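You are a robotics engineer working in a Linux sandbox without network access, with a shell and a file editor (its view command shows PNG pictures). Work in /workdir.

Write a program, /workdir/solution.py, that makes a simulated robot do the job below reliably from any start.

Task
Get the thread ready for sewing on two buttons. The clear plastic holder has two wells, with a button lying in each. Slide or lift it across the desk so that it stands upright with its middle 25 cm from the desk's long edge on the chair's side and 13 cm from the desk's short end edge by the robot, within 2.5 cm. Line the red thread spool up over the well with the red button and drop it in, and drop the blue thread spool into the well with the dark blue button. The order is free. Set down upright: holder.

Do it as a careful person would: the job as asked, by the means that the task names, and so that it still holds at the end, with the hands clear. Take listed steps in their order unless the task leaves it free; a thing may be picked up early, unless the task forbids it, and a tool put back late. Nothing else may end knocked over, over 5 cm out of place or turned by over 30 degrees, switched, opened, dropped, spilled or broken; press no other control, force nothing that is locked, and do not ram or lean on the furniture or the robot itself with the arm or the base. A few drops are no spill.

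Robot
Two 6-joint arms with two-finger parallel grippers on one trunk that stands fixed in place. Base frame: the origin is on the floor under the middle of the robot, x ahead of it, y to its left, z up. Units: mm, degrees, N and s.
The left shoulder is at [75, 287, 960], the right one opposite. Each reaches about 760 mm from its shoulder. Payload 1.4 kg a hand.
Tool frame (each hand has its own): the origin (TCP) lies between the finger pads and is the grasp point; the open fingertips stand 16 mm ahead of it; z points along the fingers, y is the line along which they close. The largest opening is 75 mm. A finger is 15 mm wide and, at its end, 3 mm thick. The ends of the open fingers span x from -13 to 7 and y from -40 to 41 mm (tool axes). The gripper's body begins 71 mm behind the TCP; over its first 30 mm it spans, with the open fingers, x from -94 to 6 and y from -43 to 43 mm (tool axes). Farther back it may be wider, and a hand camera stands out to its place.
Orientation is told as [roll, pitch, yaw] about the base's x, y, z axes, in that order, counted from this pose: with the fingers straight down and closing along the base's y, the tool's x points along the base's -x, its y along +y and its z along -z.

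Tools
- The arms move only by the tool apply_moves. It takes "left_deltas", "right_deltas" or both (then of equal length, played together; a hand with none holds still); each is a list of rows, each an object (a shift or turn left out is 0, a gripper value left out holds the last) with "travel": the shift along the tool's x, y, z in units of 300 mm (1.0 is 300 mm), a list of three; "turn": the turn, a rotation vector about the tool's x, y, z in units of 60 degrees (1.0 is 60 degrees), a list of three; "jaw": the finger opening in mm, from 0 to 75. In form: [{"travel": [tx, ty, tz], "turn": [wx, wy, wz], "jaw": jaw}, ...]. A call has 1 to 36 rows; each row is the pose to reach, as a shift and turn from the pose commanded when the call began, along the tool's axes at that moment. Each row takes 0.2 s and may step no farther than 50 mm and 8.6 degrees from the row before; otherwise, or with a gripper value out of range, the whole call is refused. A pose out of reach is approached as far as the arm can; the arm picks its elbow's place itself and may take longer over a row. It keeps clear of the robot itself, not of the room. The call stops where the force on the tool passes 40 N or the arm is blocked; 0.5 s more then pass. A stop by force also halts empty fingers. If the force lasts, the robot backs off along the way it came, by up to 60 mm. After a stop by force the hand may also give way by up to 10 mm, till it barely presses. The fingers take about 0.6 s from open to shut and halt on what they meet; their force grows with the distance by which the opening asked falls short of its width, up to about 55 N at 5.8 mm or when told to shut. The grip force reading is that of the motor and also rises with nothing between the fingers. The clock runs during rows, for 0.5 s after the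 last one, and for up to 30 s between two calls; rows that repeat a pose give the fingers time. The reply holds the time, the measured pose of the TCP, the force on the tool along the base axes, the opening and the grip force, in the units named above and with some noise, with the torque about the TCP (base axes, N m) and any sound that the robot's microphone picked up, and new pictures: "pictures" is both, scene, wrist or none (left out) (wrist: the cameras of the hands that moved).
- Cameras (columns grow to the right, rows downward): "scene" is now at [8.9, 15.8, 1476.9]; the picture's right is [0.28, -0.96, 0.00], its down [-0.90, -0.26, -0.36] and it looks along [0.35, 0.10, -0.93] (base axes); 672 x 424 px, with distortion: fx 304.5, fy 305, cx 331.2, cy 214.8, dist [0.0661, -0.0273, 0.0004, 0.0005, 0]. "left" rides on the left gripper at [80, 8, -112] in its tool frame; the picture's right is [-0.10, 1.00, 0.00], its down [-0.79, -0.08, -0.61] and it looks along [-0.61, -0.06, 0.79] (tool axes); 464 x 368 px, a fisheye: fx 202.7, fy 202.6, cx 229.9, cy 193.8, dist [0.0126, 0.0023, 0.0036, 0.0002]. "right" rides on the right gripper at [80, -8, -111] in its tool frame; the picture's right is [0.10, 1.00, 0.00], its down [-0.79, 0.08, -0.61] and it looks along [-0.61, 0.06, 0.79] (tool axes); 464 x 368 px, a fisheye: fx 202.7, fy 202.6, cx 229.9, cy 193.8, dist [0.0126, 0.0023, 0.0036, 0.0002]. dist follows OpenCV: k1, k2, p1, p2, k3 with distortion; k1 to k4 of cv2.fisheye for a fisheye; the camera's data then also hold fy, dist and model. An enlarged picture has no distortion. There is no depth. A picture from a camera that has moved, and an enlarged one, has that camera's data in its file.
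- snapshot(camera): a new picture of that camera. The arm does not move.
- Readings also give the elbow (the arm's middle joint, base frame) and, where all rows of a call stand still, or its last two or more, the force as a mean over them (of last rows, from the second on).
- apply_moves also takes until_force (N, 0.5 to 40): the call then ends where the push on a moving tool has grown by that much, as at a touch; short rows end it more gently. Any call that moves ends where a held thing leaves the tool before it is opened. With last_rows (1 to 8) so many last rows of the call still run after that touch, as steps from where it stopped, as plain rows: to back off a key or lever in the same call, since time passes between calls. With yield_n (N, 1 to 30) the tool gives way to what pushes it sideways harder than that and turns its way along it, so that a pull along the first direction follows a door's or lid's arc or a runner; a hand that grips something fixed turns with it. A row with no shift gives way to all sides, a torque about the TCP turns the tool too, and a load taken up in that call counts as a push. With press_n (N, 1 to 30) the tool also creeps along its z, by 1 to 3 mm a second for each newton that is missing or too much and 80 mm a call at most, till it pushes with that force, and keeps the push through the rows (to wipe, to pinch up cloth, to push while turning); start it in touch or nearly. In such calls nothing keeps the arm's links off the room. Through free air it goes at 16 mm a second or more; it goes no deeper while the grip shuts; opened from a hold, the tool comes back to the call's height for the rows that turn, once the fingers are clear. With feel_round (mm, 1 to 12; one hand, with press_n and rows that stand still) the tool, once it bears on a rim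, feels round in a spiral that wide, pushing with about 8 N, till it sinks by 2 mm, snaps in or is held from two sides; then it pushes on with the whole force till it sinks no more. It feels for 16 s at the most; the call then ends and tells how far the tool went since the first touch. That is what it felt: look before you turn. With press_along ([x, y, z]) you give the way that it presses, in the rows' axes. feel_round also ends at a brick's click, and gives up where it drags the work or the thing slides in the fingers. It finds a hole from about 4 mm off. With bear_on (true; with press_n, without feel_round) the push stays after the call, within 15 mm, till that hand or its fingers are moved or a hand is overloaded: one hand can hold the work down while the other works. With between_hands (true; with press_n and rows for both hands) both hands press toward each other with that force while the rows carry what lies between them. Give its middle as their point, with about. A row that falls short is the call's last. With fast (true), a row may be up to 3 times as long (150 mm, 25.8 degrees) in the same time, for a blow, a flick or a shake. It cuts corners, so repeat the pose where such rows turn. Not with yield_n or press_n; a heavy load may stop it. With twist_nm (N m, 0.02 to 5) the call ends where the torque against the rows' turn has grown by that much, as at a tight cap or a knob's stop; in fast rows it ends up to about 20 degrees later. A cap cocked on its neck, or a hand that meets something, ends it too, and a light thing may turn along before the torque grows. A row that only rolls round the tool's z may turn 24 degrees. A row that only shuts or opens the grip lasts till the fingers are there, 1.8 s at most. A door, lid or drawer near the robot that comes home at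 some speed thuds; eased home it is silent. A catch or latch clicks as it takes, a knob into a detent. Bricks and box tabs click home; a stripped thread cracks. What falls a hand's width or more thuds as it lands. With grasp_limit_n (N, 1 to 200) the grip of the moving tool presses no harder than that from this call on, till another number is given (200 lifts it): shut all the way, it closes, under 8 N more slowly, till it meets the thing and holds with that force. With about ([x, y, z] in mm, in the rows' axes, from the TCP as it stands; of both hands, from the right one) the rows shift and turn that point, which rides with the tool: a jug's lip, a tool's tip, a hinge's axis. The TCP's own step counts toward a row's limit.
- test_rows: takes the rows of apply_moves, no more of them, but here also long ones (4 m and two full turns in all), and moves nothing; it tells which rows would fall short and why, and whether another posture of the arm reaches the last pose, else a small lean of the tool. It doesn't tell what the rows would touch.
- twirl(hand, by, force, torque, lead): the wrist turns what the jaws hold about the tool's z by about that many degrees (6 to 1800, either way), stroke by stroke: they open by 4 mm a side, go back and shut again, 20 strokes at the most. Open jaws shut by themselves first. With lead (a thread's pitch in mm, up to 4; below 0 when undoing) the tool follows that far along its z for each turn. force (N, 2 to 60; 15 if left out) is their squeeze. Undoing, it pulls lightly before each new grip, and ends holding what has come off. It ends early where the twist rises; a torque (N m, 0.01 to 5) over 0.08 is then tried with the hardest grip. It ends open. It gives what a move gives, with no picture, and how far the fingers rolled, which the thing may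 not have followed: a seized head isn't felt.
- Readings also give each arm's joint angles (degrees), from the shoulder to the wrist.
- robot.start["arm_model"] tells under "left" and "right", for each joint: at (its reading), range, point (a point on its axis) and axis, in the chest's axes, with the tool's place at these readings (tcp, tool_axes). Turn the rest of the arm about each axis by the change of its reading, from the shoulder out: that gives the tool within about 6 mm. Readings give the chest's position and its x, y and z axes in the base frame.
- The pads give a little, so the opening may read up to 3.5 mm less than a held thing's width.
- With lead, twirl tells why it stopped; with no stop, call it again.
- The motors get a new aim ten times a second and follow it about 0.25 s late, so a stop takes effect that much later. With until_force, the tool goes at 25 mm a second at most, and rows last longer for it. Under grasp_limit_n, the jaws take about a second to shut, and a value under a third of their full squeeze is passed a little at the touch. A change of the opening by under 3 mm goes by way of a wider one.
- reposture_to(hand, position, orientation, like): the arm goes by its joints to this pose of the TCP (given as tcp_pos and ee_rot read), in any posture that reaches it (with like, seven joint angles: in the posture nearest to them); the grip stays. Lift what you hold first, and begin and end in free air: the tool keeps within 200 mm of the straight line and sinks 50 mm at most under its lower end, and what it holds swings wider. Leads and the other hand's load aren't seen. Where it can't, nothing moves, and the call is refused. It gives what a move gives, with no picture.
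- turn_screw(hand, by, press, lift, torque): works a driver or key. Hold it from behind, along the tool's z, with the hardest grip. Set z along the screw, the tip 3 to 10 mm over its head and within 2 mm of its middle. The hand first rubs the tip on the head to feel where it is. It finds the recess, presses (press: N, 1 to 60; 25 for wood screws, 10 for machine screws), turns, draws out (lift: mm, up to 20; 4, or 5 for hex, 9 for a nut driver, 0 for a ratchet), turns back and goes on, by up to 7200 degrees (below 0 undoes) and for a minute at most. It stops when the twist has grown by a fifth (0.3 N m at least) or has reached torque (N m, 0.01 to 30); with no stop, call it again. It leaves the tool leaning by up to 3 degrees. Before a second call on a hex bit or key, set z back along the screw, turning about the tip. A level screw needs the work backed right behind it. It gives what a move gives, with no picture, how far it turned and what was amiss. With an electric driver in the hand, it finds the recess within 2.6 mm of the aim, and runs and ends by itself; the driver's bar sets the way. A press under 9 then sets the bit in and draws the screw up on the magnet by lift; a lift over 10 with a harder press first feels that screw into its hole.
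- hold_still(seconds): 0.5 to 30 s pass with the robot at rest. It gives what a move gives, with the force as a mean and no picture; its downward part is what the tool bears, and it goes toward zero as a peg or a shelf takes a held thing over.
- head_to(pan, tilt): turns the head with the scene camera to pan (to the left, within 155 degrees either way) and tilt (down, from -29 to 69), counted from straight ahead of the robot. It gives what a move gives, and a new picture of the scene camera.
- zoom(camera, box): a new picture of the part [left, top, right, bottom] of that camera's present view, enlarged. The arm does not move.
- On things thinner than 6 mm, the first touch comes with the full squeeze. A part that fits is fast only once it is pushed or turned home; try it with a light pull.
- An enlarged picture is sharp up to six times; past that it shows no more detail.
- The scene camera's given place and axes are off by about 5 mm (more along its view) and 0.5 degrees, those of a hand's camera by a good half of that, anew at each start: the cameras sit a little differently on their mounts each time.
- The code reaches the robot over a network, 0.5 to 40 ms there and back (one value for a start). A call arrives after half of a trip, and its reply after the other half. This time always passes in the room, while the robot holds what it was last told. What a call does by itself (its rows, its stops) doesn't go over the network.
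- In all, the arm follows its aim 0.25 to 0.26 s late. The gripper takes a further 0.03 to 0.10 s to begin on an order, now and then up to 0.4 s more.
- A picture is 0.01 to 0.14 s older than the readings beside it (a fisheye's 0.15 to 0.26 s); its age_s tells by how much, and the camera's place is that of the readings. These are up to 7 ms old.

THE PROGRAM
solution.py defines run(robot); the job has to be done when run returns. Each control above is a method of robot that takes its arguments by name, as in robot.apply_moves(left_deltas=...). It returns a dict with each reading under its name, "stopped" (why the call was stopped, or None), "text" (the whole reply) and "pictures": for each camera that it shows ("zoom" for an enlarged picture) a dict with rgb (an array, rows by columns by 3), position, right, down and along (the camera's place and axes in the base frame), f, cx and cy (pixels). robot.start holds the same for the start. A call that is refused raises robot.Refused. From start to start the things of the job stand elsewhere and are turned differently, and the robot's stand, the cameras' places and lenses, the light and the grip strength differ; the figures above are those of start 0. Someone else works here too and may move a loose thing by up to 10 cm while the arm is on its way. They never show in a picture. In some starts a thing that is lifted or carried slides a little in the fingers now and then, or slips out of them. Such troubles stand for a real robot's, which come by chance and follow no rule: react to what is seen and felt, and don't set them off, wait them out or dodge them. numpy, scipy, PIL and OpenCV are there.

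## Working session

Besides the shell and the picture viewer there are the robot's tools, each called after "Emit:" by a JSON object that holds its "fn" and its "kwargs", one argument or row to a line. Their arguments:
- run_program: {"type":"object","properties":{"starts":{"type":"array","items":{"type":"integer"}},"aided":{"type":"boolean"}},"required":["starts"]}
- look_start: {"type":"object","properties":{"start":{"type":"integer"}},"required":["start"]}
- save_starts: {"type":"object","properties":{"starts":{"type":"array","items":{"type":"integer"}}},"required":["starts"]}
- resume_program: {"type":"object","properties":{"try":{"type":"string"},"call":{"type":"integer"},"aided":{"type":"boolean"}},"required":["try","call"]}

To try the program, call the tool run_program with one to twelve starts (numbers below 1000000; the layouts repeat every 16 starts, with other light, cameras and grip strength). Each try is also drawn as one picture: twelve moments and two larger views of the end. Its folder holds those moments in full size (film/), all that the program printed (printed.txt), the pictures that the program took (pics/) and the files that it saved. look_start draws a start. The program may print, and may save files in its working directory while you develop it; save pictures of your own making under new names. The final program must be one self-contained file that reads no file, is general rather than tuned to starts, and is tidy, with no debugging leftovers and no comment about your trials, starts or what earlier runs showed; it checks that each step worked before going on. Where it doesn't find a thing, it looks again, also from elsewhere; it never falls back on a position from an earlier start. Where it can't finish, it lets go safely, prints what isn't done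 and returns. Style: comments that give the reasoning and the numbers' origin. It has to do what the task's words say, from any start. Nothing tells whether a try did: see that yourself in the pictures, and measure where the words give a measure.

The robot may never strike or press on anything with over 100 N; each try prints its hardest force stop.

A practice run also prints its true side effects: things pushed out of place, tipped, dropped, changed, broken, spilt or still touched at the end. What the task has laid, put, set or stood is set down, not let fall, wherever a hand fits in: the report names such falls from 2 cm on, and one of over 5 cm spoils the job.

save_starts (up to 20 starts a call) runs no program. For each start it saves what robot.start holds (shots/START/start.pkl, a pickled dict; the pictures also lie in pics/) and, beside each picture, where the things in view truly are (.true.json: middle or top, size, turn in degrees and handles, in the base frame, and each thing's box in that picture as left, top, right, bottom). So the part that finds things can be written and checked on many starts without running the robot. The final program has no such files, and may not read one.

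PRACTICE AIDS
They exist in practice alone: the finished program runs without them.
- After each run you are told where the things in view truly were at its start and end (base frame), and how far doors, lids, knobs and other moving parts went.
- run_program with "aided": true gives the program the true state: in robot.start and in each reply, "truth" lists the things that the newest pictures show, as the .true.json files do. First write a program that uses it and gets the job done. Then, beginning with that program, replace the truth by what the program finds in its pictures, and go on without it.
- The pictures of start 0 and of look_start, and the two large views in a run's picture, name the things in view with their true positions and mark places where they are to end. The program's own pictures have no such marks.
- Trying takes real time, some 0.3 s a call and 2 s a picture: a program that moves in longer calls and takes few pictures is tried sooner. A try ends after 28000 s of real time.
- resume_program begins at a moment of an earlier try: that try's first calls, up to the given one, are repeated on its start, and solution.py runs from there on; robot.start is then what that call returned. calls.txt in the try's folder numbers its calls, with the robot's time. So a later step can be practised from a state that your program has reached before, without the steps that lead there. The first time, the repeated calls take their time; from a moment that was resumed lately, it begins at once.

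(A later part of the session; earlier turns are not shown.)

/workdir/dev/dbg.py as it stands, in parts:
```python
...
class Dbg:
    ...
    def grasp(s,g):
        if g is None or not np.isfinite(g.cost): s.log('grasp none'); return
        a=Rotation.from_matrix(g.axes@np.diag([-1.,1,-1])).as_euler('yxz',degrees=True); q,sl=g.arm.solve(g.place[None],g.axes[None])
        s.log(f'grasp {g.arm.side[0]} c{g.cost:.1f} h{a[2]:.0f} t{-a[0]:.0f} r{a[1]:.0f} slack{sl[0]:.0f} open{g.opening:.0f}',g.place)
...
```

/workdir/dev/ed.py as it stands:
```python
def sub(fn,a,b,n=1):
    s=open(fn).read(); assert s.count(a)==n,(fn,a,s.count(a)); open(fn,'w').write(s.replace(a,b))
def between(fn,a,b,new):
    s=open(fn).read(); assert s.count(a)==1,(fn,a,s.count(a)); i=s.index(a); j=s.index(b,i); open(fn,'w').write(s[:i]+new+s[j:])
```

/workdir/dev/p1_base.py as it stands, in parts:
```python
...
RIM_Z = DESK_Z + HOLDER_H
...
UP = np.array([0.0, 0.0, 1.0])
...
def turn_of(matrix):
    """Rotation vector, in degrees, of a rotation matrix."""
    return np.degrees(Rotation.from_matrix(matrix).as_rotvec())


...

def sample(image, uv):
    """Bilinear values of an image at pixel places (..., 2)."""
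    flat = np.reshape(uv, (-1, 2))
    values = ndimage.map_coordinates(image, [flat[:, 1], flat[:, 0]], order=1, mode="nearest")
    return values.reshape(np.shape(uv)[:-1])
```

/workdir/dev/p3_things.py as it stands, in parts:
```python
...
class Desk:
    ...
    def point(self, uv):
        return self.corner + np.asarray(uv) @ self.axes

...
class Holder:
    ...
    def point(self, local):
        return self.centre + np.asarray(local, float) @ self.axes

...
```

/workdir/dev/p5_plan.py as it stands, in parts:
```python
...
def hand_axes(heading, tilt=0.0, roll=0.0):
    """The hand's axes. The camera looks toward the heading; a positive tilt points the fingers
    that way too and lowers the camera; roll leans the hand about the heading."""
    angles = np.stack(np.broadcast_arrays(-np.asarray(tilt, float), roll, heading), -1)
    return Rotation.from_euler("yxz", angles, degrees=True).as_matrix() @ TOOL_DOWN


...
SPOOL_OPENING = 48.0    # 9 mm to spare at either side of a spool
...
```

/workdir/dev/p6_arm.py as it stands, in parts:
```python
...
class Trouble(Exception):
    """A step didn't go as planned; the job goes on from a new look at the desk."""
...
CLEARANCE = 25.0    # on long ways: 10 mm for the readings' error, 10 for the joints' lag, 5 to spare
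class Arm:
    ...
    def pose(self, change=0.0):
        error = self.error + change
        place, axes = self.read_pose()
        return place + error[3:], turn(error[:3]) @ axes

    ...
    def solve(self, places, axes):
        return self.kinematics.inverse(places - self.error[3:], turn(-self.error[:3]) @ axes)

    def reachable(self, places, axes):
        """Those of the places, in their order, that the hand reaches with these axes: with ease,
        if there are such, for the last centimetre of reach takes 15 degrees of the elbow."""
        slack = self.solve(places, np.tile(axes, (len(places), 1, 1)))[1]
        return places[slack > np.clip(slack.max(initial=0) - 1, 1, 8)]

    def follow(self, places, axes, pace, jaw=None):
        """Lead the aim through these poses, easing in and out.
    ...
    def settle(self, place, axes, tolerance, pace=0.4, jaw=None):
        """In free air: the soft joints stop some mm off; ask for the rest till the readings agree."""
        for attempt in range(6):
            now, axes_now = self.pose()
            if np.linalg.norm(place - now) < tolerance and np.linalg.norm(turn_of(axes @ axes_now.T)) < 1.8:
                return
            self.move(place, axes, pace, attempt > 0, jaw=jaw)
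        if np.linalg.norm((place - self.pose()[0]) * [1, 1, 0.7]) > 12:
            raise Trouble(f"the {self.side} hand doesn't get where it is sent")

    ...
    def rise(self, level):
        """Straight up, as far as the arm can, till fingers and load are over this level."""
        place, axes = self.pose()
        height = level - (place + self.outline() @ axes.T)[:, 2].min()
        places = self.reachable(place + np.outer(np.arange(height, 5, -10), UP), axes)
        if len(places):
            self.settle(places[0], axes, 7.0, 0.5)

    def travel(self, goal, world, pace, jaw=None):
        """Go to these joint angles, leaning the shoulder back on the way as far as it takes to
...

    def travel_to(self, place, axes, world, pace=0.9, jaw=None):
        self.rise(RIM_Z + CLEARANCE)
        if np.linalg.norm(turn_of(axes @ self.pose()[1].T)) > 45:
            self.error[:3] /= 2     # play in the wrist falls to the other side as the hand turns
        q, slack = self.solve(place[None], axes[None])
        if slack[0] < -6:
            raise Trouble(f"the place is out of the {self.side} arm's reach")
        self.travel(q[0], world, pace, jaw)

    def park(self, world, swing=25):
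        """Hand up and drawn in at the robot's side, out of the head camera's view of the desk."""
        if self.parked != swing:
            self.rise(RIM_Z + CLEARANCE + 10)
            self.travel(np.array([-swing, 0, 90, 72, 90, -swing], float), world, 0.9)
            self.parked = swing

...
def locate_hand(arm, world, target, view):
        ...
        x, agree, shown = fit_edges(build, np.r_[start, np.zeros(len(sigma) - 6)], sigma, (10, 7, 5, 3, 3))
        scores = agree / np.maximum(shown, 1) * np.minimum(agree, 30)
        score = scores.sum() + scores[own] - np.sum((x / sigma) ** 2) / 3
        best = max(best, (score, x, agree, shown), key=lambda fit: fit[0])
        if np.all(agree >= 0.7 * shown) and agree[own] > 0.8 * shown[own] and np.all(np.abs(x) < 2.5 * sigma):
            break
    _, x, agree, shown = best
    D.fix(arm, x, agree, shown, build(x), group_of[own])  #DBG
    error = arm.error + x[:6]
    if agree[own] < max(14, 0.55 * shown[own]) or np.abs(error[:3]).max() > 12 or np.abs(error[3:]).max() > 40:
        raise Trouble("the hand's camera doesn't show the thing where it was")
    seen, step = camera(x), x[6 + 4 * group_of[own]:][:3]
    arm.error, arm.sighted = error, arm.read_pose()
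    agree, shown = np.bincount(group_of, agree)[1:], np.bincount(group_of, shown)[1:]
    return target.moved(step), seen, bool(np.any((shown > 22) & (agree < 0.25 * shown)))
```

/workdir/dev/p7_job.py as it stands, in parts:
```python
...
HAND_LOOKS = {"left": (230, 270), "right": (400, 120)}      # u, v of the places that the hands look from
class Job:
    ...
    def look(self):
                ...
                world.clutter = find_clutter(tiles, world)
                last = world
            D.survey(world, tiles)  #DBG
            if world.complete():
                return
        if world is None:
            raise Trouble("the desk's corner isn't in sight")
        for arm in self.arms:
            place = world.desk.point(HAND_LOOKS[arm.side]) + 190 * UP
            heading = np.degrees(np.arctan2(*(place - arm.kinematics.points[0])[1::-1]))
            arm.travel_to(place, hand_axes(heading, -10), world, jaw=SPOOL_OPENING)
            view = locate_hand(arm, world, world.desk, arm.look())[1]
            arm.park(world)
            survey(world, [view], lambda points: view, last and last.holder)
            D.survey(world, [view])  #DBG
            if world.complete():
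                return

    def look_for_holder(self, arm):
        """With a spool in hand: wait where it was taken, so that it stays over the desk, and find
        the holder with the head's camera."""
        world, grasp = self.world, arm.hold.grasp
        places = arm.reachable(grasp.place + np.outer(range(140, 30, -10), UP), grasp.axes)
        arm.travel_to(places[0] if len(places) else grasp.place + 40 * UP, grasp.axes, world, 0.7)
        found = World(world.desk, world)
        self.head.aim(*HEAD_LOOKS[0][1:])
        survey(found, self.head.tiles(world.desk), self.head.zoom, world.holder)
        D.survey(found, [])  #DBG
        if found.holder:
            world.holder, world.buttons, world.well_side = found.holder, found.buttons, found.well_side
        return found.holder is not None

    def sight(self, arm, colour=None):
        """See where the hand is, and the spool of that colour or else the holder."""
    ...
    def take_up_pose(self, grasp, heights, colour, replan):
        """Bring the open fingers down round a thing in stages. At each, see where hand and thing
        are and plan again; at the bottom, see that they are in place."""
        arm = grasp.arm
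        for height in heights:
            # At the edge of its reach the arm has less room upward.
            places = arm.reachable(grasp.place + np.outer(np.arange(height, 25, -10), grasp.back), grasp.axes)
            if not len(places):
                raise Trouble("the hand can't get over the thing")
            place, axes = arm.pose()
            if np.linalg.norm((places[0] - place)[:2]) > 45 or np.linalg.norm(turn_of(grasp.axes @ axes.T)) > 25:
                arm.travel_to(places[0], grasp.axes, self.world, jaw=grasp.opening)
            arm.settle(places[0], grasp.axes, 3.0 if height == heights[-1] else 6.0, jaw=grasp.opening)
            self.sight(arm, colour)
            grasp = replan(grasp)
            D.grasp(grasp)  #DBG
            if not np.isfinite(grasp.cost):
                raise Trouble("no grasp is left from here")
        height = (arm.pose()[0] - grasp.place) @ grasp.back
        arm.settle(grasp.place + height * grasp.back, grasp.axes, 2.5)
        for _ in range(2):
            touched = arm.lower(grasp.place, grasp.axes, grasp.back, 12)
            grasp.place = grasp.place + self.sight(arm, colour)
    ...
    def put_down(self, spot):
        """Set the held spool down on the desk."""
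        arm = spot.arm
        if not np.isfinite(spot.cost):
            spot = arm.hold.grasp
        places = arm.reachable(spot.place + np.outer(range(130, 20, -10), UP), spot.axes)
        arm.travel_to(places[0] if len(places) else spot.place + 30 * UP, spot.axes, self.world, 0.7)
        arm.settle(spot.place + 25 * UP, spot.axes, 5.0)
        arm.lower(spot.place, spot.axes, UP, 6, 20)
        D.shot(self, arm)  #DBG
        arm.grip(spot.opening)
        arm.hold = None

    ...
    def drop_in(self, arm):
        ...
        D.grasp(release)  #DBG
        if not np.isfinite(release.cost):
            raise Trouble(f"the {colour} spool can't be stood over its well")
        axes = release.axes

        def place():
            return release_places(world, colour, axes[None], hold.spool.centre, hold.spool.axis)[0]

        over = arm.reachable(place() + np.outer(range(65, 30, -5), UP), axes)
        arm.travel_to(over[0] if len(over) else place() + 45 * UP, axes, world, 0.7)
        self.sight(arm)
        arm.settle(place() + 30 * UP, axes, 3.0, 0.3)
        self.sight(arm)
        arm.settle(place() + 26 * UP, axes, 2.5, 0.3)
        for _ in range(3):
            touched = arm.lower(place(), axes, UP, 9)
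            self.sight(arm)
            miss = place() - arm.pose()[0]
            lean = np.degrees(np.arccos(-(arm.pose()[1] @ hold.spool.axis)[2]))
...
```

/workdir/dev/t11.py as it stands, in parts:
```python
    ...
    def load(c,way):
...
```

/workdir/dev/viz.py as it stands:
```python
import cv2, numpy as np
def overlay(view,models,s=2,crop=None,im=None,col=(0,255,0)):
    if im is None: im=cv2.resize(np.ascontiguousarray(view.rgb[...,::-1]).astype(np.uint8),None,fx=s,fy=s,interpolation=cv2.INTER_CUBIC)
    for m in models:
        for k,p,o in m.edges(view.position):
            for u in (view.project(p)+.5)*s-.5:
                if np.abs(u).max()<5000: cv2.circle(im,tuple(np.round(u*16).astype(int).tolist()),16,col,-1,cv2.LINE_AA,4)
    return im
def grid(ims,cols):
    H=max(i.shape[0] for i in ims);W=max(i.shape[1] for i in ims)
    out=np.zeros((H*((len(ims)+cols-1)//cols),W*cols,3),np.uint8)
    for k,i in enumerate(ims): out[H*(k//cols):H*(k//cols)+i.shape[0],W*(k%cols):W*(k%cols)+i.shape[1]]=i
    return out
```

```bash
cd /workdir/dev; cat p5_plan.py; cat inject.py; cat sumr.sh; cat ed.py
```

```text
from p4_fit import *
#--8<--
# ---------------------------------------------------------------- the arm's geometry
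TOOL_DOWN = np.diag([-1.0, 1.0, -1.0])      # fingers straight down, closing along y
JOINTS = [0, 1, 3, 4, 5, 6]                 # the third entry of the readings is no joint


def hand_axes(heading, tilt=0.0, roll=0.0):
    """The hand's axes. The camera looks toward the heading; a positive tilt points the fingers
    that way too and lowers the camera; roll leans the hand about the heading."""
    angles = np.stack(np.broadcast_arrays(-np.asarray(tilt, float), roll, heading), -1)
    return Rotation.from_euler("yxz", angles, degrees=True).as_matrix() @ TOOL_DOWN


def spin(axis, radians):
    """Rotation matrices about one axis."""
    return Rotation.from_rotvec(np.outer(np.nan_to_num(radians), axis)).as_matrix()


def apply(matrices, vectors):
    return np.einsum("...ij,...j->...i", matrices, vectors)


def angle_about(axis, a, b):
    return np.arctan2(np.cross(a, b) @ axis, np.sum(a * b, -1) - (a @ axis) * (b @ axis))


class Kinematics:
    """A turning base, three parallel joints and two wrist joints whose axes meet."""

    def __init__(self, start, side):
        model = start["arm_model"][side]
        chest, origin = np.array(start["chest axes"]).T, np.array(start["chest position"])
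        self.at, self.range = np.array(model["at"])[JOINTS], np.array(model["range"])[JOINTS]
        self.range[3:] += [10, -10]     # the wrist's readings may be so far off when it meets an end stop
        self.points = np.array(model["point"])[JOINTS] @ chest.T + origin
        self.axes = unit(np.array(model["axis"])[JOINTS] @ chest.T)
        self.tcp = chest @ model["tcp"] + origin
        self.tool = Rotation.from_matrix(chest @ np.array(model["tool_axes"]).T).as_matrix()
        self.wrist = self.points[5] + self.axes[5] * ((self.points[4] - self.points[5]) @ self.axes[5])

    def forward(self, q):
        """TCP places, tool axes and joint places for rows of joint angles."""
        rotation, shift, joints = np.eye(3), np.zeros((len(q), 3)), []
        for i in range(6):
            joints.append(apply(rotation, self.points[i]) + shift)
            step = spin(self.axes[i], np.radians(q[:, i] - self.at[i]))
            shift = shift + apply(rotation, self.points[i] - apply(step, self.points[i]))
            rotation = rotation @ step
        return apply(rotation, self.tcp) + shift, rotation @ self.tool, np.stack(joints, 1)

    def inverse(self, places, axes):
        """Joint angles with the elbow up, and the slack: the smaller of twice the degrees left to a
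        joint's limit and half the mm left to full stretch. It is negative out of reach."""
        base, shoulder, elbow, fourth = self.points[:4]
        up, n, fifth, sixth = self.axes[[0, 1, 4, 5]]
        total = axes @ self.tool.T
        wrist = places + apply(total, self.wrist - self.tcp)
        t1 = angle_about(up, self.wrist - base, wrist - base)
        wrist, total = apply(spin(up, -t1), wrist - base) + base, spin(up, -t1) @ total
        last = apply(total, sixth)
        pitch = angle_about(n, fifth, np.cross(n, last) * np.sign(np.cross(n, sixth) @ fifth))
        rest = spin(n, -pitch) @ total
        t5 = angle_about(fifth, sixth, apply(rest, sixth))
        t6 = angle_about(sixth, fifth, apply(spin(fifth, -t5) @ rest, fifth))
        span = wrist + apply(spin(n, pitch), fourth - self.wrist) - shoulder
        upper, fore, length = elbow - shoulder, fourth - elbow, np.linalg.norm(span, axis=-1)
        a, b = np.linalg.norm(upper), np.linalg.norm(fore)
        bend = np.arccos(np.clip((length ** 2 - a * a - b * b) / (2 * a * b), -1, 1))
        t3 = bend - angle_about(n, upper, fore)
        t2 = angle_about(n, upper + apply(spin(n, t3), fore), span)
        middle = self.range.mean(1)
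        q = middle + wrap(self.at + np.degrees(np.stack([t1, t2, t3, pitch - t2 - t3, t5, t6], -1)) - middle)
        to_limit = np.minimum(q - self.range[:, 0], self.range[:, 1] - q).min(1)
        return q, np.minimum(2 * to_limit, (a + b - length) / 2)


def finger_points(opening):
    """Points along the edges of both fingers, in the tool frame; the first eight are the tips.
    The rows (z, x of the back edge, thickness) follow the outline in the hand camera's picture;
    the tip is a little fuller, as the heights at which a tilted finger touches the desk give it."""
    rows = [(17, -9, 3), (8, -13, 4.5), (0, -18, 5.5), (-10, -25, 8), (-20, -31, 11), (-32, -39, 16), (-46, -55, 21)]
    return np.array([(x, side * (opening / 2 + out), z) for z, back, thick in rows
                     for side in (-1, 1) for x in (6.5, back) for out in (0, thick)], float)


# The rest of the hand as balls (x, y, z, radius): gripper body, motor, camera stalk, camera, wrist.
HAND_BALLS = np.array(
    [(x, y, z, 6) for x in (-88, -60, -30, 0) for y in (-46, -22, 0, 22, 46) for z in (-68, -95)]
    + [(-44, 0, -115, 36), (-44, 0, -166, 46), (20, 0, -127, 10), (50, 0, -125, 10), (86, 0, -120, 24)], float)


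def placed(places, axes, points):
    """Tool-frame points in the base frame, for rows of poses."""
    return places[:, None] + np.einsum("nij,kj->nki", axes, points)


class World:
    """What is known of the desk and the things on it."""

    def __init__(self, desk, last=None):
        self.desk = desk
        self.holder = None
        self.buttons = {}       # colour -> Button
        self.spools = {}        # colour -> Spool, for those on the desk
        self.loaded = {}        # colour -> the side of the well in which that spool is seen
        self.well_side = last.well_side if last else {}     # colour -> -1 or 1 along the holder's x
        self.dropped = last.dropped if last else set()      # the colours let go over their well
        self.clutter = last.clutter if last else np.zeros((0, 3))   # points on bobbins, hoop and cord

    def complete(self):
        return bool(self.holder and self.well_side) and len(self.spools) + len(self.loaded) == 2

    def well(self, colour):
        """The middle of a well's mouth."""
        return self.holder.point([self.well_side[colour] * WELL_OFFSET, 0, HOLDER_H])

    def goal(self):
        return self.desk.point(GOAL_UV)

    def without(self, colour):
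        """The same world with that spool taken off the desk."""
        other = copy.copy(self)
        other.spools = {c: spool for c, spool in self.spools.items() if c != colour}
        return other

    def with_holder_at(self, place):
        other = copy.copy(self)
        other.holder = Holder(place, self.holder.yaw)
        return other

    def room_gap(self, points):
        """Distance from the sewing machine (its top is at 1040), the wall and the robot's own deck."""
        u, v = np.moveaxis(self.desk.uv(points), -1, 0)
        machine = box_gap(np.stack([np.abs(u - 200) - 170, MACHINE_V + 10 - v, points[..., 2] - 1040], -1))
        deck = box_gap(np.abs(points - [40, 0, 885]) - [120, 410, 25])
        return np.minimum(np.minimum(machine, deck), WALL_U + 10 - u)

    def gap(self, points, but=()):
        """Distance of points from everything above the desk top but the things named."""
        gaps = [self.room_gap(points)]
        gaps += [thing.gap(points) for thing in [self.holder, *self.spools.values()]
                 if thing is not None and thing not in but]
        low = points[..., 2] < DESK_Z + 30
        if len(self.clutter) and low.any():     # the tallest of these, a bobbin, is 12 mm high
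            flat = np.full(low.shape, np.inf)
            flat[low] = np.hypot(cKDTree(self.clutter[:, :2]).query(points[low][:, :2])[0],
                                 np.maximum(points[low][:, 2] - DESK_Z - 12, 0))
            gaps.append(flat)
        return np.min(gaps, 0)

    def body_gap(self, places, axes, joints, but=()):
        """Least distance of the hand (without fingers), wrist and forearm from desk and things."""
        forearm = [joints[:, 3] + t * (joints[:, 2] - joints[:, 3]) for t in (0, 0.25, 0.5, 0.75)]
        centres = np.concatenate([placed(places, axes, HAND_BALLS[:, :3]), np.stack([joints[:, 4], *forearm], 1)], 1)
        radii = np.r_[HAND_BALLS[:, 3], 38, 45, 40, 40, 40]
        return (np.minimum(self.gap(centres, but), centres[..., 2] - DESK_Z) - radii).min(1)


# ---------------------------------------------------------------- choosing grasps
def shortfall(value, wanted, scale):
    return (np.maximum(wanted - value, 0) / scale) ** 2


def choices(*options):
    return [g.ravel().astype(float) for g in np.meshgrid(*options, indexing="ij")]


def pose_cost(arm, world, places, axes, opening, finger_but=()):
    """Joint angles and a cost for nearness to limits and things; infinite where it doesn't fit."""
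    q, slack = arm.solve(places, axes)
    cost = np.full(len(q), np.inf)
    ok = slack > 3
    if ok.any():
        body = world.body_gap(places[ok], axes[ok], arm.kinematics.forward(q[ok])[2])
        finger = world.gap(placed(places[ok], axes[ok], finger_points(opening)), finger_but).min(1)
        cost[ok] = np.where((body > 6) & (finger > 2), shortfall(slack[ok], 18, 4.5) + shortfall(body, 18, 6)
                            + shortfall(finger, 8, 3), np.inf)
    for failed in arm.unlucky:      # after a failure, rather try from another side
        cost += 1.5 * np.exp(-(np.linalg.norm(turn_of(axes @ failed.T), axis=-1) / 20) ** 2)
    return q, cost


def travel_cost(q, q_from):
    return np.sum(((q - q_from) / [150, 150, 150, 150, 150, 200]) ** 2, -1)


def change_cost(axes, last):
    """On the way down, keep to the grasp that was begun unless another is clearly better."""
    if last is None:
        return 0.0
    return np.minimum(np.linalg.norm(turn_of(axes @ last.axes.T), axis=-1) / 5, 10)


class Grasp:
    """A pose of a hand at a thing. The cost is infinite where there is none."""

    def __init__(self, arm, cost=np.inf, place=None, axes=None, back=None, opening=None):
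        self.arm, self.cost, self.place, self.axes, self.opening = arm, cost, place, axes, opening
        self.back = back    # the way along which the hand comes and leaves, as a unit vector from the place


PINCH_OPENING = 34.0    # each finger then goes down about the middle of its well's free width
PINCH_WIDTHS = (0.6, 8.0)   # what the fingers read on the 2 to 3 mm plastic
PINCH_DEPTH = 36.0      # fingertips under the rim; the divider's top is 6 mm under it


def plan_pinch(arm, world, goal, last=None):
    """Pinch the divider from above, over the holder's middle, so that it hangs level. Where
    that is out of reach, pinch a long wall. The same hold must also reach the goal."""
    holder = world.holder
    quarter, tilt, well, wall = choices((0, 1, 2, 3), range(0, 56, 5), (-1, 1), (-1, 1))
    on_divider = quarter % 2 == 1
    heading = holder.yaw + 90 * quarter
    axes = hand_axes(heading, tilt)
    forward = np.array([direction(h) for h in heading])
    # Centre the fingers' shadow on the desk, as far as they go in, in the well.
    profile = np.vstack([np.linspace(a, b, 30) for a, b in zip(finger_points(0)[0:48], finger_points(0)[8:56])])
    points = placed(np.zeros((len(axes), 3)), axes, profile)
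    depth = np.where(on_divider, PINCH_DEPTH, PINCH_DEPTH - 6) - np.maximum(tilt - 35, 0) * 0.4
    lowest = points[..., 2].min(1)
    ahead = np.where(points[..., 2] < (lowest + depth + 3)[:, None], np.sum(points * forward[:, None], -1), np.nan)
    rear, front = np.nanmin(ahead, 1), np.nanmax(ahead, 1)
    spot = np.where(on_divider[:, None], 0, np.c_[well * WELL_OFFSET, wall * (HOLDER_W / 2 - 1.5), 0 * well])
    places = holder.point(spot) - forward * ((rear + front) / 2)[:, None] + np.outer(HOLDER_H - depth - lowest, UP)
    room = np.where(on_divider, WELL_HALF[1], WELL_HALF[0]) - (front - rear) / 2
    q, cost = pose_cost(arm, world, places, axes, PINCH_OPENING, [holder])
    cost += shortfall(room, 12, 3) + 8 * ~on_divider + ((tilt - 20) / 25) ** 2
    cost += travel_cost(q, arm.joints()) + change_cost(axes, last)
    for shift in (55 * UP, goal - holder.centre, goal - holder.centre + 45 * UP):
        slack = arm.solve(places + shift, axes)[1]
        cost += np.where(slack > 2, shortfall(slack, 10, 5), np.inf)
    i = np.argmin(cost)
    return Grasp(arm, cost[i], places[i], axes[i], UP, PINCH_OPENING)


SPOOL_OPENING = 48.0    # 9 mm to spare at either side of a spool
DROP_OPENING = 44.0
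TIP_CLEARANCE = 2.5     # fingertips over the desk when they close on a lying spool


def plan_release(arm, world, colour, centre, down, q_from):
    """The best pose in which a held spool (its centre and its end that is to go first, in the
    tool frame) stands over its well with that end in the mouth and the fingers above the rim."""
    heading, lean = choices(range(0, 360, 10), (0, 7, 14, 21, 28))
    upright = np.degrees(np.arctan2(down[0], down[2]))     # the tilt at which that end points down
    axes = hand_axes(heading, upright - np.sign(upright) * np.minimum(lean, abs(upright)))
    places = release_places(world, colour, axes, centre, down)
    q, cost = pose_cost(arm, world, places, axes, DROP_OPENING)
    slack = arm.solve(places + 45 * UP, axes)[1]
    cost += np.where(slack > 2, shortfall(slack, 10, 5), np.inf) + (lean / 9) ** 2 + travel_cost(q, q_from)
    i = np.argmin(cost)
    return Grasp(arm, cost[i], places[i], axes[i], UP, DROP_OPENING)


def release_places(world, colour, axes, centre, down):
    # A leaning spool is aimed by a point in its lower half, so that the whole of it falls clear.
    places = world.well(colour) - apply(axes, centre + 10 * down)
    points = placed(np.zeros_like(places), axes, finger_points(DROP_OPENING))
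    places[:, 2] = RIM_Z + 6 - points[..., 2].min(1)
    return places


def lying_grasps(spool, heading, tilt, roll, opening, offset):
    """TCP places and axes for a lying spool, as low as the fingertips allow."""
    axes = hand_axes(heading, tilt, roll)
    back = unit(UP - axes[:, :, 1] * axes[:, 2:, 1])       # up, within the plane of the pads
    places = spool.centre + np.array([direction(h) for h in heading]) * offset[:, None]
    lowest = placed(places, axes, finger_points(opening))[..., 2].min(1)
    raised = (DESK_Z + TIP_CLEARANCE - lowest) / back[:, 2]
    places = places + back * raised[:, None]
    # How far the fingertips reach past the spool's axis, that is past its widest place.
    wrap_round = -np.sum((placed(places, axes, finger_points(0)[:8]) - spool.centre) * back[:, None], -1).min(1)
    return places, axes, back, wrap_round


def plan_spool_grasp(arm, world, colour, last=None):
    """Grasp across the spool with the hand tilted along it, so that tilting the hand the other
    way stands the spool on end: 30 mm then go through a mouth of 53 x 60 with room to spare."""
    spool = world.spools[colour]
    if spool.standing:
        heading, tilt = choices(range(0, 360, 15), (20, 30, 40, 50))
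        axes = hand_axes(heading, tilt)
        places = spool.centre + 16 * UP + 4 * axes[:, :, 0]
        back, down = np.tile(UP, (len(axes), 1)), -axes[:, 2]
        own_cost = ((tilt - 30) / 20) ** 2
    else:
        flip, skew, tilt, roll = choices((0, 180), (0, -8, 8, -16, 16), (-32, -24, -14, 14, 24, 32, 40),
                                         range(-20, 21, 4))
        # The hand takes hold toward the end that will be on top, so that the other one sticks out.
        places, axes, back, wrap_round = lying_grasps(spool, spool.yaw + flip + skew, tilt, roll, SPOOL_OPENING,
                                                      np.where(tilt < 0, 4.0, -12.0))
        down = np.sign(tilt)[:, None] * np.c_[-np.cos(np.radians(tilt)), 0 * tilt, np.sin(np.radians(tilt))]
        own_cost = (np.where(wrap_round > 4, shortfall(wrap_round, 12, 3), np.inf) + (skew / 9) ** 2
                    + np.where(tilt < 0, ((tilt + 32) / 14) ** 2, 3 + ((tilt - 40) / 12) ** 2))
    q, cost = pose_cost(arm, world, places, axes, SPOOL_OPENING, [spool])
    cost += own_cost + travel_cost(q, arm.joints()) + change_cost(axes, last)
    fits = np.isfinite(cost)
    cost[fits] += pose_cost(arm, world, (places + 40 * back)[fits], axes[fits], SPOOL_OPENING, [spool])[1] / 3
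    best, tried = Grasp(arm), {}
    for i in np.argsort(cost)[:np.isfinite(cost).sum()]:
        if cost[i] < best.cost and tried.get(tilt[i], 0) < 2:
            tried[tilt[i]] = tried.get(tilt[i], 0) + 1
            centre = axes[i].T @ (spool.centre - places[i]) * [1, 0, 1]
            total = cost[i] + plan_release(arm, world, colour, centre, down[i], q[i]).cost
            if total < best.cost:
                best = Grasp(arm, total, places[i], axes[i], back[i], SPOOL_OPENING)
    return best


def plan_fetch_grasp(arm, world, colour, last=None):
    """Any hold on a lying spool, across it or by its ends, that will do to put it elsewhere."""
    spool, best = world.spools[colour], Grasp(arm)
    if spool.standing:
        return best
    for quarters, opening in (((0, 180), SPOOL_OPENING), ((90, 270), 75.0)):
        quarter, skew, tilt, roll = choices(quarters, (0, -8, 8), range(-30, 51, 10), range(-12, 13, 4))
        places, axes, back, wrap_round = lying_grasps(spool, spool.yaw + quarter + skew, tilt, roll, opening,
                                                      -np.interp(tilt, (-30, 20, 50), (5, 3, 6)))
        q, cost = pose_cost(arm, world, places, axes, opening, [spool])
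        cost += np.where((wrap_round > 4) & (arm.solve(places + 40 * back, axes)[1] > 2),
                         shortfall(wrap_round, 12, 3), np.inf)
        cost += (skew / 6) ** 2 + ((tilt - 15) / 25) ** 2 + travel_cost(q, arm.joints()) + change_cost(axes, last)
        i = np.argmin(cost)
        if cost[i] < best.cost:
            best = Grasp(arm, cost[i], places[i], axes[i], back[i], opening)
    return best


def plan_spot(grasp, spool, arms, world):
    """For a spool held by this grasp, the nearest free place and turn from which it is easily
    taken to its well with the holder at its goal. Gives the pose in which to set it down there;
    the cost of that pose is the cost of the grasp that is to follow."""
    u, v, swing = choices(range(110, 451, 35), range(110, 351, 35), range(-90, 91, 30))
    spots = world.desk.point(np.c_[u, v]) + (spool.centre[2] - DESK_Z) * UP
    swings = spin(UP, np.radians(swing))
    places, axes = spots + apply(swings, grasp.place - spool.centre), swings @ grasp.axes
    now, later = world.without(spool.colour), world.without(spool.colour).with_holder_at(world.goal())
    free = np.minimum(now.gap(spots), later.gap(spots)) > 60     # half a spool and a finger's room
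    cost = pose_cost(grasp.arm, now, places, axes, grasp.opening)[1]
    cost += np.where(free, np.linalg.norm(spots - spool.centre, axis=1) / 40 + np.abs(swing) / 30, np.inf)
    least, best = np.inf, Grasp(grasp.arm)
    for i in np.argsort(cost)[:60]:
        if cost[i] < least:
            later.spools[spool.colour] = Spool(spool.colour, spots[i], swings[i] @ spool.axis)
            next_cost = min(60, *(plan_spool_grasp(arm, later, spool.colour).cost for arm in arms))
            if cost[i] + 1.5 * next_cost < least:
                least = cost[i] + 1.5 * next_cost
                best = Grasp(grasp.arm, next_cost, places[i], axes[i], swings[i] @ grasp.back, grasp.opening)
    return best


def plan_holder_path(world, goal):
    """Corners of a way across the desk that keeps the holder's foot clear of the other things,
    or None if there is none."""
    holder = world.holder
    things = np.vstack([world.clutter, *[spool.hull() for spool in world.spools.values()]])
    things = np.vstack([holder.local(things)[:, :2], [1e4, 1e4]])

    def gaps(a, b):
        shifts = holder.local(np.linspace(a, b, int(np.linalg.norm(b - a) / 8) + 2))[:, None, :2]
        return box_gap(np.abs(things - shifts) - [HOLDER_L / 2, HOLDER_W / 2]).min(1)

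    least = min(gaps(holder.centre, holder.centre)[0], 12) - 1.5
    best = (np.inf, None)
    for via in [goal, *world.desk.point(np.c_[tuple(choices(range(100, 620, 30), range(60, 340, 30)))])]:
        length = np.linalg.norm(via - holder.centre) + np.linalg.norm(goal - via) + 30 * (via is not goal)
        if length < best[0]:
            gap = np.r_[gaps(holder.centre, via), gaps(via, goal)]
            cost = length + 2 * np.maximum(28 - gap, 0).sum()
            if gap.min() > least and cost < best[0]:
                best = (cost, [goal] if via is goal else [via, goal])
    return best[1]
# practice only: faults made by the robot itself, to exercise the recovery code
def inject(robot):
    import json
    todo=open('/workdir/dev/INJECT').read().split()
    key=abs(hash(tuple(robot.start['left_tcp_pos']+robot.start['right_tcp_pos'])))
    rng=np.random.default_rng(key); kind=todo[key%len(todo)]; st={'done':False,'looks':0}
    D.log('INJECT',kind); print('scenario',kind)
    if kind.startswith('drop'):
        orig=Arm.follow; st['skip']=int(rng.integers(2))
        def follow(self,places,axes,pace,jaw=None):
            if self.hold and len(places)>20 and not st['done']:
                if st['skip']: st['skip']-=1
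                else:
                    st['done']=True; n=int(rng.uniform(0.05,0.8)*len(places))
                    orig(self,places[:n],axes[:n],pace); self.grip(50); self.grip(0); self.aim=self.read_pose()
                    D.log('INJECT dropped at',self.pose()[0]); raise Trouble('slip')
            return orig(self,places,axes,pace,jaw)
        Arm.follow=follow
        return
    look=Job.look
    when={'red':2,'blue':3,'holder1':1,'holder2':2,'holder3':3,'near':2,'stand':2,'goal':1}[kind]
    def look2(self):
        look(self); st['looks']+=1
        if st['looks']!=when or st['done']: return
        st['done']=True; stale=copy.deepcopy(self.world); w=self.world
        for _ in range(200):
            d=direction(rng.uniform(0,360))*rng.uniform(35,100)
            if kind.startswith('holder'):
                g=w.holder.centre+d
                if w.desk.in_work_area(g,-45) and plan_holder_path(w,g) and self.move_holder(g): break
            else:
                c=kind if kind in w.spools else list(w.spools)[0]; sp=w.spools[c]
                if kind=='near': d=at_height(w.holder.centre+direction(rng.uniform(0,360))*rng.uniform(55,95),750)-sp.centre
                if kind=='goal': d=at_height(w.goal()+d*0.6,750)-sp.centre
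                g=min((plan_fetch_grasp(a,w,c) for a in self.arms),key=lambda g:g.cost)
                R=turn(UP*rng.uniform(-40,40))
                if kind=='stand':
                    g=min((plan_spool_grasp(a,w,c) for a in self.arms),key=lambda g:g.cost)
                    R=turn(g.axes[:,1]*90*np.sign((turn(g.axes[:,1]*90)@g.axes)[2,2]*-1+(turn(g.axes[:,1]*-90)@g.axes)[2,2])); d=d+13*UP
                place=sp.centre+d+R@(g.place-sp.centre); new=Spool(c,sp.centre+d,R@sp.axis)
                if not w.desk.in_work_area(new.centre,-50) or w.gap(new.hull(),[sp]).min()<4: continue
                if pose_cost(g.arm,w.without(c),place[None],(R@g.axes)[None],40 if g.opening<60 else 70)[1][0]>(14 if kind!='near' else 60): continue
                self.pick_spool(g,c,plan_spool_grasp if kind=='stand' else plan_fetch_grasp); h=g.arm.hold
                self.put_down(Grasp(g.arm,0,sp.centre+d+R@(h.grasp.place-h.taken.centre),R@h.grasp.axes,UP,40 if g.opening<60 else 70)); break
        w.spools={}; w.holder=None
        for a in self.arms: a.park(w)
        D.log('INJECT moved',d); self.world=stale
        if kind in('near','stand','goal'): look(self)
        if kind in('holder2','holder3') and rng.random()<0.6: self.alarms=3; D.log('INJECT no alarms')
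    Job.look=look2
for r in "$@"; do echo "== $r"; grep -E "TROUBLE|STOP|TEXT|touch|miss|width|set down" /workdir/runs/$r/dbg.txt | sed -E 's/^ *([0-9]+) +[0-9.]+ /\1 /; s/release miss/rel/; s/ +/ /g' | cut -c1-130 | paste -sd'|' | fold -w 2000; done
def sub(fn,a,b,n=1):
    s=open(fn).read(); assert s.count(a)==n,(fn,a,s.count(a)); open(fn,'w').write(s.replace(a,b))
def between(fn,a,b,new):
    s=open(fn).read(); assert s.count(a)==1,(fn,a,s.count(a)); i=s.index(a); j=s.index(b,i); open(fn,'w').write(s[:i]+new+s[j:])
```

```bash
cd /workdir/dev; cat dbg.py; grep -h " fix " /workdir/runs/016_start10/dbg.txt | cut -c1-220 | tail -30; ls /workdir/runs | tr '\n' ' '
```

```text
import numpy as np, pickle, cv2, os, time
from scipy.spatial.transform import Rotation
import sys; sys.path.insert(0,'/workdir/dev')
from viz import overlay, grid
np.set_printoptions(precision=1,suppress=True,linewidth=220)
def f(x):
    if isinstance(x,(float,np.floating)): return '%.2f'%x
    if isinstance(x,(list,tuple)): return '['+' '.join(f(v) for v in x)+']'
    return str(x)
class Dbg:
    def begin(s,robot):
        s.out=open('dbg.txt','w'); s.n=0; s.t=0; s.replies=[]; s.truth=None; s.k=0; s.states=[]; s.pushes=[]; s.fixes=[]; pickle.dump({k:v for k,v in robot.start.items() if k!='pictures'},open('start.pkl','wb'))
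    def log(s,*a):
        if not hasattr(s,'out'): print(*[f(v) for v in a]); return
        print('%3d %5.1f'%(s.n,s.t),*[f(v) for v in a],file=s.out,flush=True)
    def reply(s,name,args,r):
        s.n+=1; s.t=r.get('time',s.t)
        q=dict(r); q['pictures']={c:{**p,'rgb':cv2.imencode('.png',p['rgb'])[1]} for c,p in r.get('pictures',{}).items()}
        s.replies.append((name,args,q))
        if r.get('stopped'): s.log('STOP',r['stopped'])
        extra=[l for l in r['text'].split('\n') if any(w in l.lower() for w in('sound','heard','short','thud','slip'))]
        if extra: s.log('TEXT',extra)
        if r.get('truth'):
            T=[(t['name'][:6],t['centre'],t.get('yaw'),t.get('tilt')) for t in r['truth'] if t['name'] in('case holder','thread spool')]
            if T!=s.truth: s.log('TRUTH',' '.join('%s%s y%s t%s'%(n,[int(v) for v in c],y,t) for n,c,y,t in T)); s.truth=T
    def save(s,tag,im):
        if hasattr(s,'out'): cv2.imwrite('d%03d_%s.jpg'%(s.n,tag),im,[1,88])
    def moved(s,arm):
        s.states.append((s.n,arm.side,arm.aim[0]-arm.read_pose()[0],arm.leads.copy()))
    def before(s,arm,w,target,view):
        if not hasattr(s,'out'): return
        sp=lambda p:(p.colour,p.centre,p.axis)
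        s.fixes.append(dict(n=s.n,side=arm.side,error=arm.error.copy(),mount=arm.mount,sighted=arm.sighted,hold=arm.hold and (sp(arm.hold.spool),sp(arm.hold.spool)),
            desk=(w.desk.corner,w.desk.yaw),holder=w.holder and (w.holder.centre,w.holder.yaw),buttons={c:b.centre for c,b in w.buttons.items()},spools=[sp(p) for p in w.spools.values()],
            target=getattr(target,'colour',type(target).__name__)))
    def fix(s,arm,x,agree,shown,pairs,aim):
        e=arm.error+x[:6]
        s.log('fix',arm.side[0],e[:3],e[3:6],'tgt',x[6+4*aim:10+4*aim],' '.join('%s%d/%d'%(type(m).__name__[0],a,b) for (v,m),a,b in zip(pairs,agree,shown)))
        s.save('fix',overlay(pairs[0][0],[m for v,m in pairs],1))
    def load(s,x,agree,shown,pairs):
        m=pairs[0][1]; s.log('load',x,'%d/%d'%(agree[0],shown[0]),m.centre,np.degrees(np.arctan2(m.axis[0],m.axis[2])))
        if hasattr(s,'out'): s.save('load',overlay(pairs[0][0],[m],2)[160:560,260:660])
    def survey(s,w,tiles):
        s.log('survey desk',w.desk.corner[:2],w.desk.yaw,'holder',w.holder and (w.desk.uv(w.holder.centre),w.holder.yaw),'red side',w.well_side.get('red'),'buttons',list(w.buttons),'loaded',w.loaded,'spools',[(c,w.desk.uv(p.centre),'st' if p.standing else p.yaw) for c,p in w.spools.items()],'clutter',len(w.clutter))
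        ims=[]
        for v in tiles+([s.view] if s.view else []):
            im=overlay(v,[t for t in [w.desk,w.holder,*w.buttons.values(),*w.spools.values()] if t],1)
            for u in v.project(w.clutter): cv2.circle(im,(int(u[0]),int(u[1])),1,(255,0,255),-1)
            ims.append(cv2.resize(im,(672,424)))
        if s.view: ims.append(cv2.resize(s.view.rgb[...,::-1].astype(np.uint8),(672,424)))
        if ims: s.save('survey',grid(ims,2))
    def grasp(s,g):
        if g is None or not np.isfinite(g.cost): s.log('grasp none'); return
        a=Rotation.from_matrix(g.axes@np.diag([-1.,1,-1])).as_euler('yxz',degrees=True); q,sl=g.arm.solve(g.place[None],g.axes[None])
        s.log(f'grasp {g.arm.side[0]} c{g.cost:.1f} h{a[2]:.0f} t{-a[0]:.0f} r{a[1]:.0f} slack{sl[0]:.0f} open{g.opening:.0f}',g.place)
    def shot(s,job,arm):
        if not os.path.exists('/workdir/dev/SHOTS'): return
        a=job.head.zoom(arm.pose()[0]+np.array([[-90,-120,-60],[90,120,0.]])).rgb[...,::-1]
        b=job.link.call('snapshot',camera=arm.side)['pictures'][arm.side]['rgb'][...,::-1]
        s.save('shot',np.hstack([a[27:395,100:572].astype(np.uint8),b]))
    def end(s,job):
        pickle.dump(s.replies,open('replies.pkl','wb')); pickle.dump((s.states,s.pushes,s.fixes),open('states.pkl','wb'))
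D=Dbg()
  9  16.7 fix r [0.6 1.7 0.5] [ 9.4 -5.   0.1] tgt [ 0.7  0.9 -0.3  0. ] D58/58 S32/32 S32/32 H84/84 B20/20 B19/20
 11  19.7 fix r [0.5 1.8 0.7] [ 9.7 -5.1 -0.7] tgt [0.2 0.1 0.  0. ] D52/52 S32/32 S32/32 H79/79 B20/20 B20/20
 16  27.3 fix r [0.4 1.6 0.6] [10.5 -5.2  0.2] tgt [-0.  -0.3 -0.2  0. ] D45/46 S31/32 S32/32 H71/71 B20/20 B16/20
 18  30.9 fix r [0.4 1.8 0.7] [10.6 -5.2 -0.3] tgt [0.  0.2 0.2 0. ] D45/46 S32/32 S32/32 H71/73 B16/20 B20/20
 38  70.6 fix l [1.6 4.6 3.9] [17.7  5.7  3.8] tgt [-0.7 -0.3 -0.3 -0.8] D38/40 S32/32 S32/32 H82/86 B20/20 B20/20
 40  73.6 fix l [2.  5.2 3.5] [17.9  5.7  5.3] tgt [ 0.1  1.3 -0.5  0.7] D32/34 S32/32 S32/32 H73/80 B20/20 B18/20
 42  76.2 fix l [2.  5.1 3.4] [17.9  5.8  6.6] tgt [ 0.3 -0.1  0.   0.9] D27/29 S32/32 S32/32 H55/60 B20/20 B20/20
 46  81.7 fix l [2.4 5.3 3.4] [18.1  4.8  7.2] tgt [ 0.4 -0.6  0.   0.9] D16/16 S32/32 S32/32 H36/36 B20/20 B19/20
 52  94.0 fix l [ 0.1 -1.3  3. ] [20.4 11.5  1.1] tgt [ 0.9 -0.8  0.1  0. ] D17/17 S23/32 H63/64 B0/0 B12/13
 54  97.1 fix l [ 0.4 -1.2  3. ] [21.2 11.9  1.7] tgt [-0.   0.5 -0.6  0. ] D17/18 S30/32 H68/76 B20/20 B20/20
 59 104.6 fix l [ 0.4 -1.2  2.6] [21.2 12.6  1.8] tgt [-0.1  0.3 -0.3  0. ] D19/19 S30/32 H68/78 B20/20 B19/20
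 68 121.0 fix r [-1.   1.8  1.2] [12.4 -6.6 -1. ] tgt [ 1.   1.  -0.3  0. ] D33/35 S32/32 H83/84 B16/20
 70 123.6 fix r [-1.1  1.7  1.3] [13.2 -6.1 -1.7] tgt [0.3 0.7 0.  0. ] D24/27 S28/28 H81/81 B15/20
 75 130.7 fix r [-1.   1.9  1.4] [13.5 -6.1 -1.6] tgt [0.5 0.2 0.1 0. ] D21/26 S13/16 H68/68 B11/20
 77 136.3 fix r [-0.9  1.9  1.4] [13.7 -6.3 -1.9] tgt [-0.2  0.2 -0.1  0. ] D21/26 S28/32 H72/72 B12/20
 93 170.6 fix l [1.1 4.3 4.6] [15.9 12.7  1.3] tgt [-0.3  2.2  0.2 -1. ] D39/44 S32/32 H25/84 B0/20
 95 173.9 fix l [1.1 4.3 5.2] [16.  11.2  3.1] tgt [ 1.6  1.5  0.6 -0.1] D16/20 S32/32 H24/76 B0/20
 97 176.8 fix l [1.8 4.3 5.1] [18.4 12.5  1.9] tgt [ 1.6  2.8  0.2 -0.4] D7/9 S32/32 H11/50 B0/20
101 182.7 fix l [2.2 4.3 4.6] [19.3 13.8  1.6] tgt [-0.2 -0.  -0.3 -0.9] D1/1 S32/32 H4/28 B2/20
107 195.5 fix l [-6.5  1.4  3.6] [ 12.3   7.  -13. ] tgt [ 1.1  1.1 -0.3  0. ] D0/11 H45/66 B0/13
110 201.7 fix l [-5.1  0.1  3.7] [  9.9   6.8 -14.1] tgt [3.8 0.3 0.2 0. ] D0/7 H45/68 B0/17
117 213.7 fix l [-4.6 -0.   3.6] [ 8.8  7.1 -3. ] tgt [ 2.7 -0.8  0.7  0. ] D0/8 H49/64 B0/20
129 244.0 fix l [3.6 6.5 2. ] [15.1 13.6 -5.8] tgt [-2.4 -2.4 -0.4  0. ] D27/29 H55/62 B0/0
131 246.8 fix l [3.4 6.9 1.7] [15.  13.6 -8.9] tgt [1.  0.8 1.2 0. ] D27/30 H62/65 B15/15
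136 253.4 fix l [2.9 6.9 2.2] [14.6 13.2 -8.2] tgt [ 0.9  1.1 -0.5  0. ] D28/32 H64/66 B18/20
145 269.7 fix r [-0.4  1.8  1.2] [11.5 -6.7 -0.9] tgt [ 0.8  0.5 -0.1  0. ] D36/37 H84/84
147 272.1 fix r [-0.4  2.   1.3] [11.9 -6.5 -1.2] tgt [-0.2  0.1  0.1  0. ] D32/32 H80/81
153 280.2 fix r [-0.3  2.1  1.4] [11.8 -5.9 -1.6] tgt [ 0.5 -0.4 -0.2  0. ] D29/30 H67/69
155 283.5 fix r [-0.4  2.1  1.4] [12.  -6.  -1.3] tgt [-0.6  0.9  0.1  0. ] D29/30 H72/72
002_start0 003_start0 005_start0 006_start0 007_start0 007_start2 007_start7 008_start0 009_start0 009_start2 009_start6 009_start7 010_start2 011_start0 012_start2 013_start1 013_start3 013_start4 013_start5 013_start8 013_start9 014_start10 014_start11 014_start12 014_start13 014_start14 014_start15 015_start16 015_start18 015_start19 015_start20 015_start22 015_start23 015_start29 015_start31 016_start1 016_start10 016_start11 016_start14 016_start2 016_start21 016_start5 016_start9 
```

```bash
cd /workdir/dev; cat > /tmp/chk.py <<'E'
import re,glob
n=0
for fn in sorted(glob.glob('/workdir/runs/01[3-6]_*/dbg.txt')+glob.glob('/workdir/runs/009_*/dbg.txt')):
    import pickle
    fx={f['n']:f for f in pickle.load(open(fn.replace('dbg.txt','states.pkl'),'rb'))[2]}
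    for l in open(fn):
        if ' fix ' not in l: continue
        k=int(l.split()[0])
        if k not in fx or fx[k]['target']!='Holder': continue
        n+=1
        it=re.findall(r'([DSHB])(\d+)/(\d+)',l)
        H=[(int(a),int(b)) for t,a,b in it if t=='H'][0]
        a=sum(int(a) for t,a,b in it if t in'DB'); b=sum(int(b) for t,a,b in it if t in'DB')
        borne=a>max(5,0.4*b)
        if not borne or H[0]<0.8*H[1]: print(fn.split('/')[3],k,H,round(H[0]/H[1],2),a,b,borne)
print(n)
E
python3 /tmp/chk.py
```

```text
009_start0 18 (52, 69) 0.75 65 83 True
009_start7 84 (54, 68) 0.79 45 45 True
009_start7 151 (46, 57) 0.81 4 4 False
013_start5 83 (54, 57) 0.95 5 6 False
013_start8 130 (53, 68) 0.78 28 30 True
014_start12 87 (62, 68) 0.91 0 9 False
014_start12 94 (41, 63) 0.65 22 22 True
014_start15 94 (52, 57) 0.91 5 7 False
015_start16 82 (55, 59) 0.93 5 5 False
015_start19 117 (55, 58) 0.95 5 6 False
015_start20 9 (60, 84) 0.71 52 57 True
015_start23 8 (49, 62) 0.79 44 48 True
015_start29 114 (53, 58) 0.91 1 1 False
016_start10 107 (45, 66) 0.68 0 24 False
016_start10 110 (45, 68) 0.66 0 24 False
016_start10 117 (49, 64) 0.77 0 28 False
016_start14 119 (51, 54) 0.94 4 4 False
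016_start21 62 (68, 89) 0.76 50 59 True
344
```

```bash
cd /workdir/dev; cat > /tmp/e1.py <<'E'
import sys; sys.path.insert(0,'/workdir/dev')
from ed import *
f='/workdir/dev/p6_arm.py'
sub(f,'''    error = arm.error + x[:6]
    if agree[own] < max(14, 0.55 * shown[own]) or np.abs(error[:3]).max() > 12 or np.abs(error[3:]).max() > 40:
''','''    # Up to three quarters of the holder's faint edges may agree with a mere background. It takes
    # more than that unless the desk's edges and the buttons bear the fit out.
    rest = np.isin(group_of, (0, group_of[own])) & (np.arange(len(things)) != own)
    sure = not isinstance(target, Holder) or agree[rest].sum() > max(5, 0.4 * shown[rest].sum())
    error = arm.error + x[:6]
    if agree[own] < max(14, (0.55 if sure else 0.79) * shown[own]) or np.any(np.abs(error) > [12] * 3 + [40] * 3):
''')
between(f,'    def reachable(self, places, axes):','    def follow(','''    def first_in_reach(self, places, axes, least=-6):
        """The first of the places that the hand reaches with these axes, or None. One that it reaches
        with ease goes before, for the last centimetre of reach takes 15 degrees of the elbow."""
        slack = self.solve(places, np.tile(axes, (len(places), 1, 1)))[1]
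        return next(iter(places[slack > np.clip(slack.max(initial=least) - 1, least, 8)]), None)

''')
sub(f,'''        if np.linalg.norm((place - self.pose()[0]) * [1, 1, 0.7]) > 12:''','''        if np.linalg.norm((place - self.pose()[0]) * [1, 1, 0.7]) > 8 + 2 * tolerance:''')
sub(f,'''        places = self.reachable(place + np.outer(np.arange(height, 5, -10), UP), axes)
        if len(places):
            self.settle(places[0], axes, 7.0, 0.5)
''','''        place = self.first_in_reach(over(place, height, 10), axes, 1)
        if place is not None:
            self.settle(place, axes, 7.0, 0.5)
''')
between(f,'    def travel_to(self, place, axes','    def park(','''    def travel_to(self, places, axes, world, pace=0.9, jaw=None):
        """Go up, and then over everything to the first of these places that is in reach."""
        self.rise(RIM_Z + CLEARANCE)
        if np.linalg.norm(turn_of(axes @ self.pose()[1].T)) > 45:
            self.error[:3] /= 2     # play in the wrist falls to the other side as the hand turns
        place = self.first_in_reach(places, axes)
        if place is None:
            raise Trouble(f"the place is out of the {self.side} arm's reach")
        self.travel(self.solve(place[None], axes[None])[0][0], world, pace, jaw)

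''')
f='/workdir/dev/p1_base.py'
sub(f,'''def sample(image, uv):''','''def over(place, highest, lowest, way=UP):
    """Places over a place, from the highest down in steps of 5 mm."""
    return place + np.outer(np.arange(highest, lowest - 1, -5), way)


def sample(image, uv):''')
f='/workdir/dev/p5_plan.py'
sub(f,"self.range[3:] += [10, -10] ","self.range[3:] += [12, -12] ")
f='/workdir/dev/p7_job.py'
sub(f,"arm.travel_to(place, hand_axes(heading, -10), world, jaw=SPOOL_OPENING)","arm.travel_to(over(place, 190, 160), hand_axes(heading, -10), world, jaw=SPOOL_OPENING)")
sub(f,"place = world.desk.point(HAND_LOOKS[arm.side]) + 190 * UP","place = world.desk.point(HAND_LOOKS[arm.side])")
sub(f,'''        places = arm.reachable(grasp.place + np.outer(range(140, 30, -10), UP), grasp.axes)
        arm.travel_to(places[0] if len(places) else grasp.place + 40 * UP, grasp.axes, world, 0.7)
''','''        arm.travel_to(over(grasp.place, 140, 40), grasp.axes, world, 0.7)
''')
between(f,'            # At the edge of its reach the arm has less room upward.','            self.sight(arm, colour)\n            grasp = replan','''            places = over(grasp.place, height, 30, grasp.back)      # far out, the arm has less room upward
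            place, axes = arm.pose()
            if np.linalg.norm((grasp.place - place)[:2]) > 60 or np.linalg.norm(turn_of(grasp.axes @ axes.T)) > 25:
                arm.travel_to(places, grasp.axes, self.world, jaw=grasp.opening)
            place = arm.first_in_reach(places, grasp.axes)
            if place is None:
                raise Trouble("the hand can't get over the thing")
            arm.settle(place, grasp.axes, 3.0 if height == heights[-1] else 6.0, jaw=grasp.opening)
''')
sub(f,'''        places = arm.reachable(spot.place + np.outer(range(130, 20, -10), UP), spot.axes)
        arm.travel_to(places[0] if len(places) else spot.place + 30 * UP, spot.axes, self.world, 0.7)
''','''        arm.travel_to(over(spot.place, 130, 30), spot.axes, self.world, 0.7)
''')
sub(f,'''        over = arm.reachable(place() + np.outer(range(65, 30, -5), UP), axes)
        arm.travel_to(over[0] if len(over) else place() + 45 * UP, axes, world, 0.7)
''','''        arm.travel_to(over(place(), 65, 35), axes, world, 0.7)
''')
E
python3 /tmp/e1.py; grep -n "reachable\|travel_to" p*.py t*.py inject.py mock.py
```

```text
p6_arm.py:206:    def travel_to(self, places, axes, world, pace=0.9, jaw=None):
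p7_job.py:179:            arm.travel_to(over(place, 190, 160), hand_axes(heading, -10), world, jaw=SPOOL_OPENING)
p7_job.py:191:        arm.travel_to(over(grasp.place, 140, 40), grasp.axes, world, 0.7)
p7_job.py:226:                arm.travel_to(places, grasp.axes, self.world, jaw=grasp.opening)
p7_job.py:314:        arm.travel_to(over(spot.place, 130, 30), spot.axes, self.world, 0.7)
p7_job.py:346:        arm.travel_to(over(place(), 65, 35), axes, world, 0.7)
```

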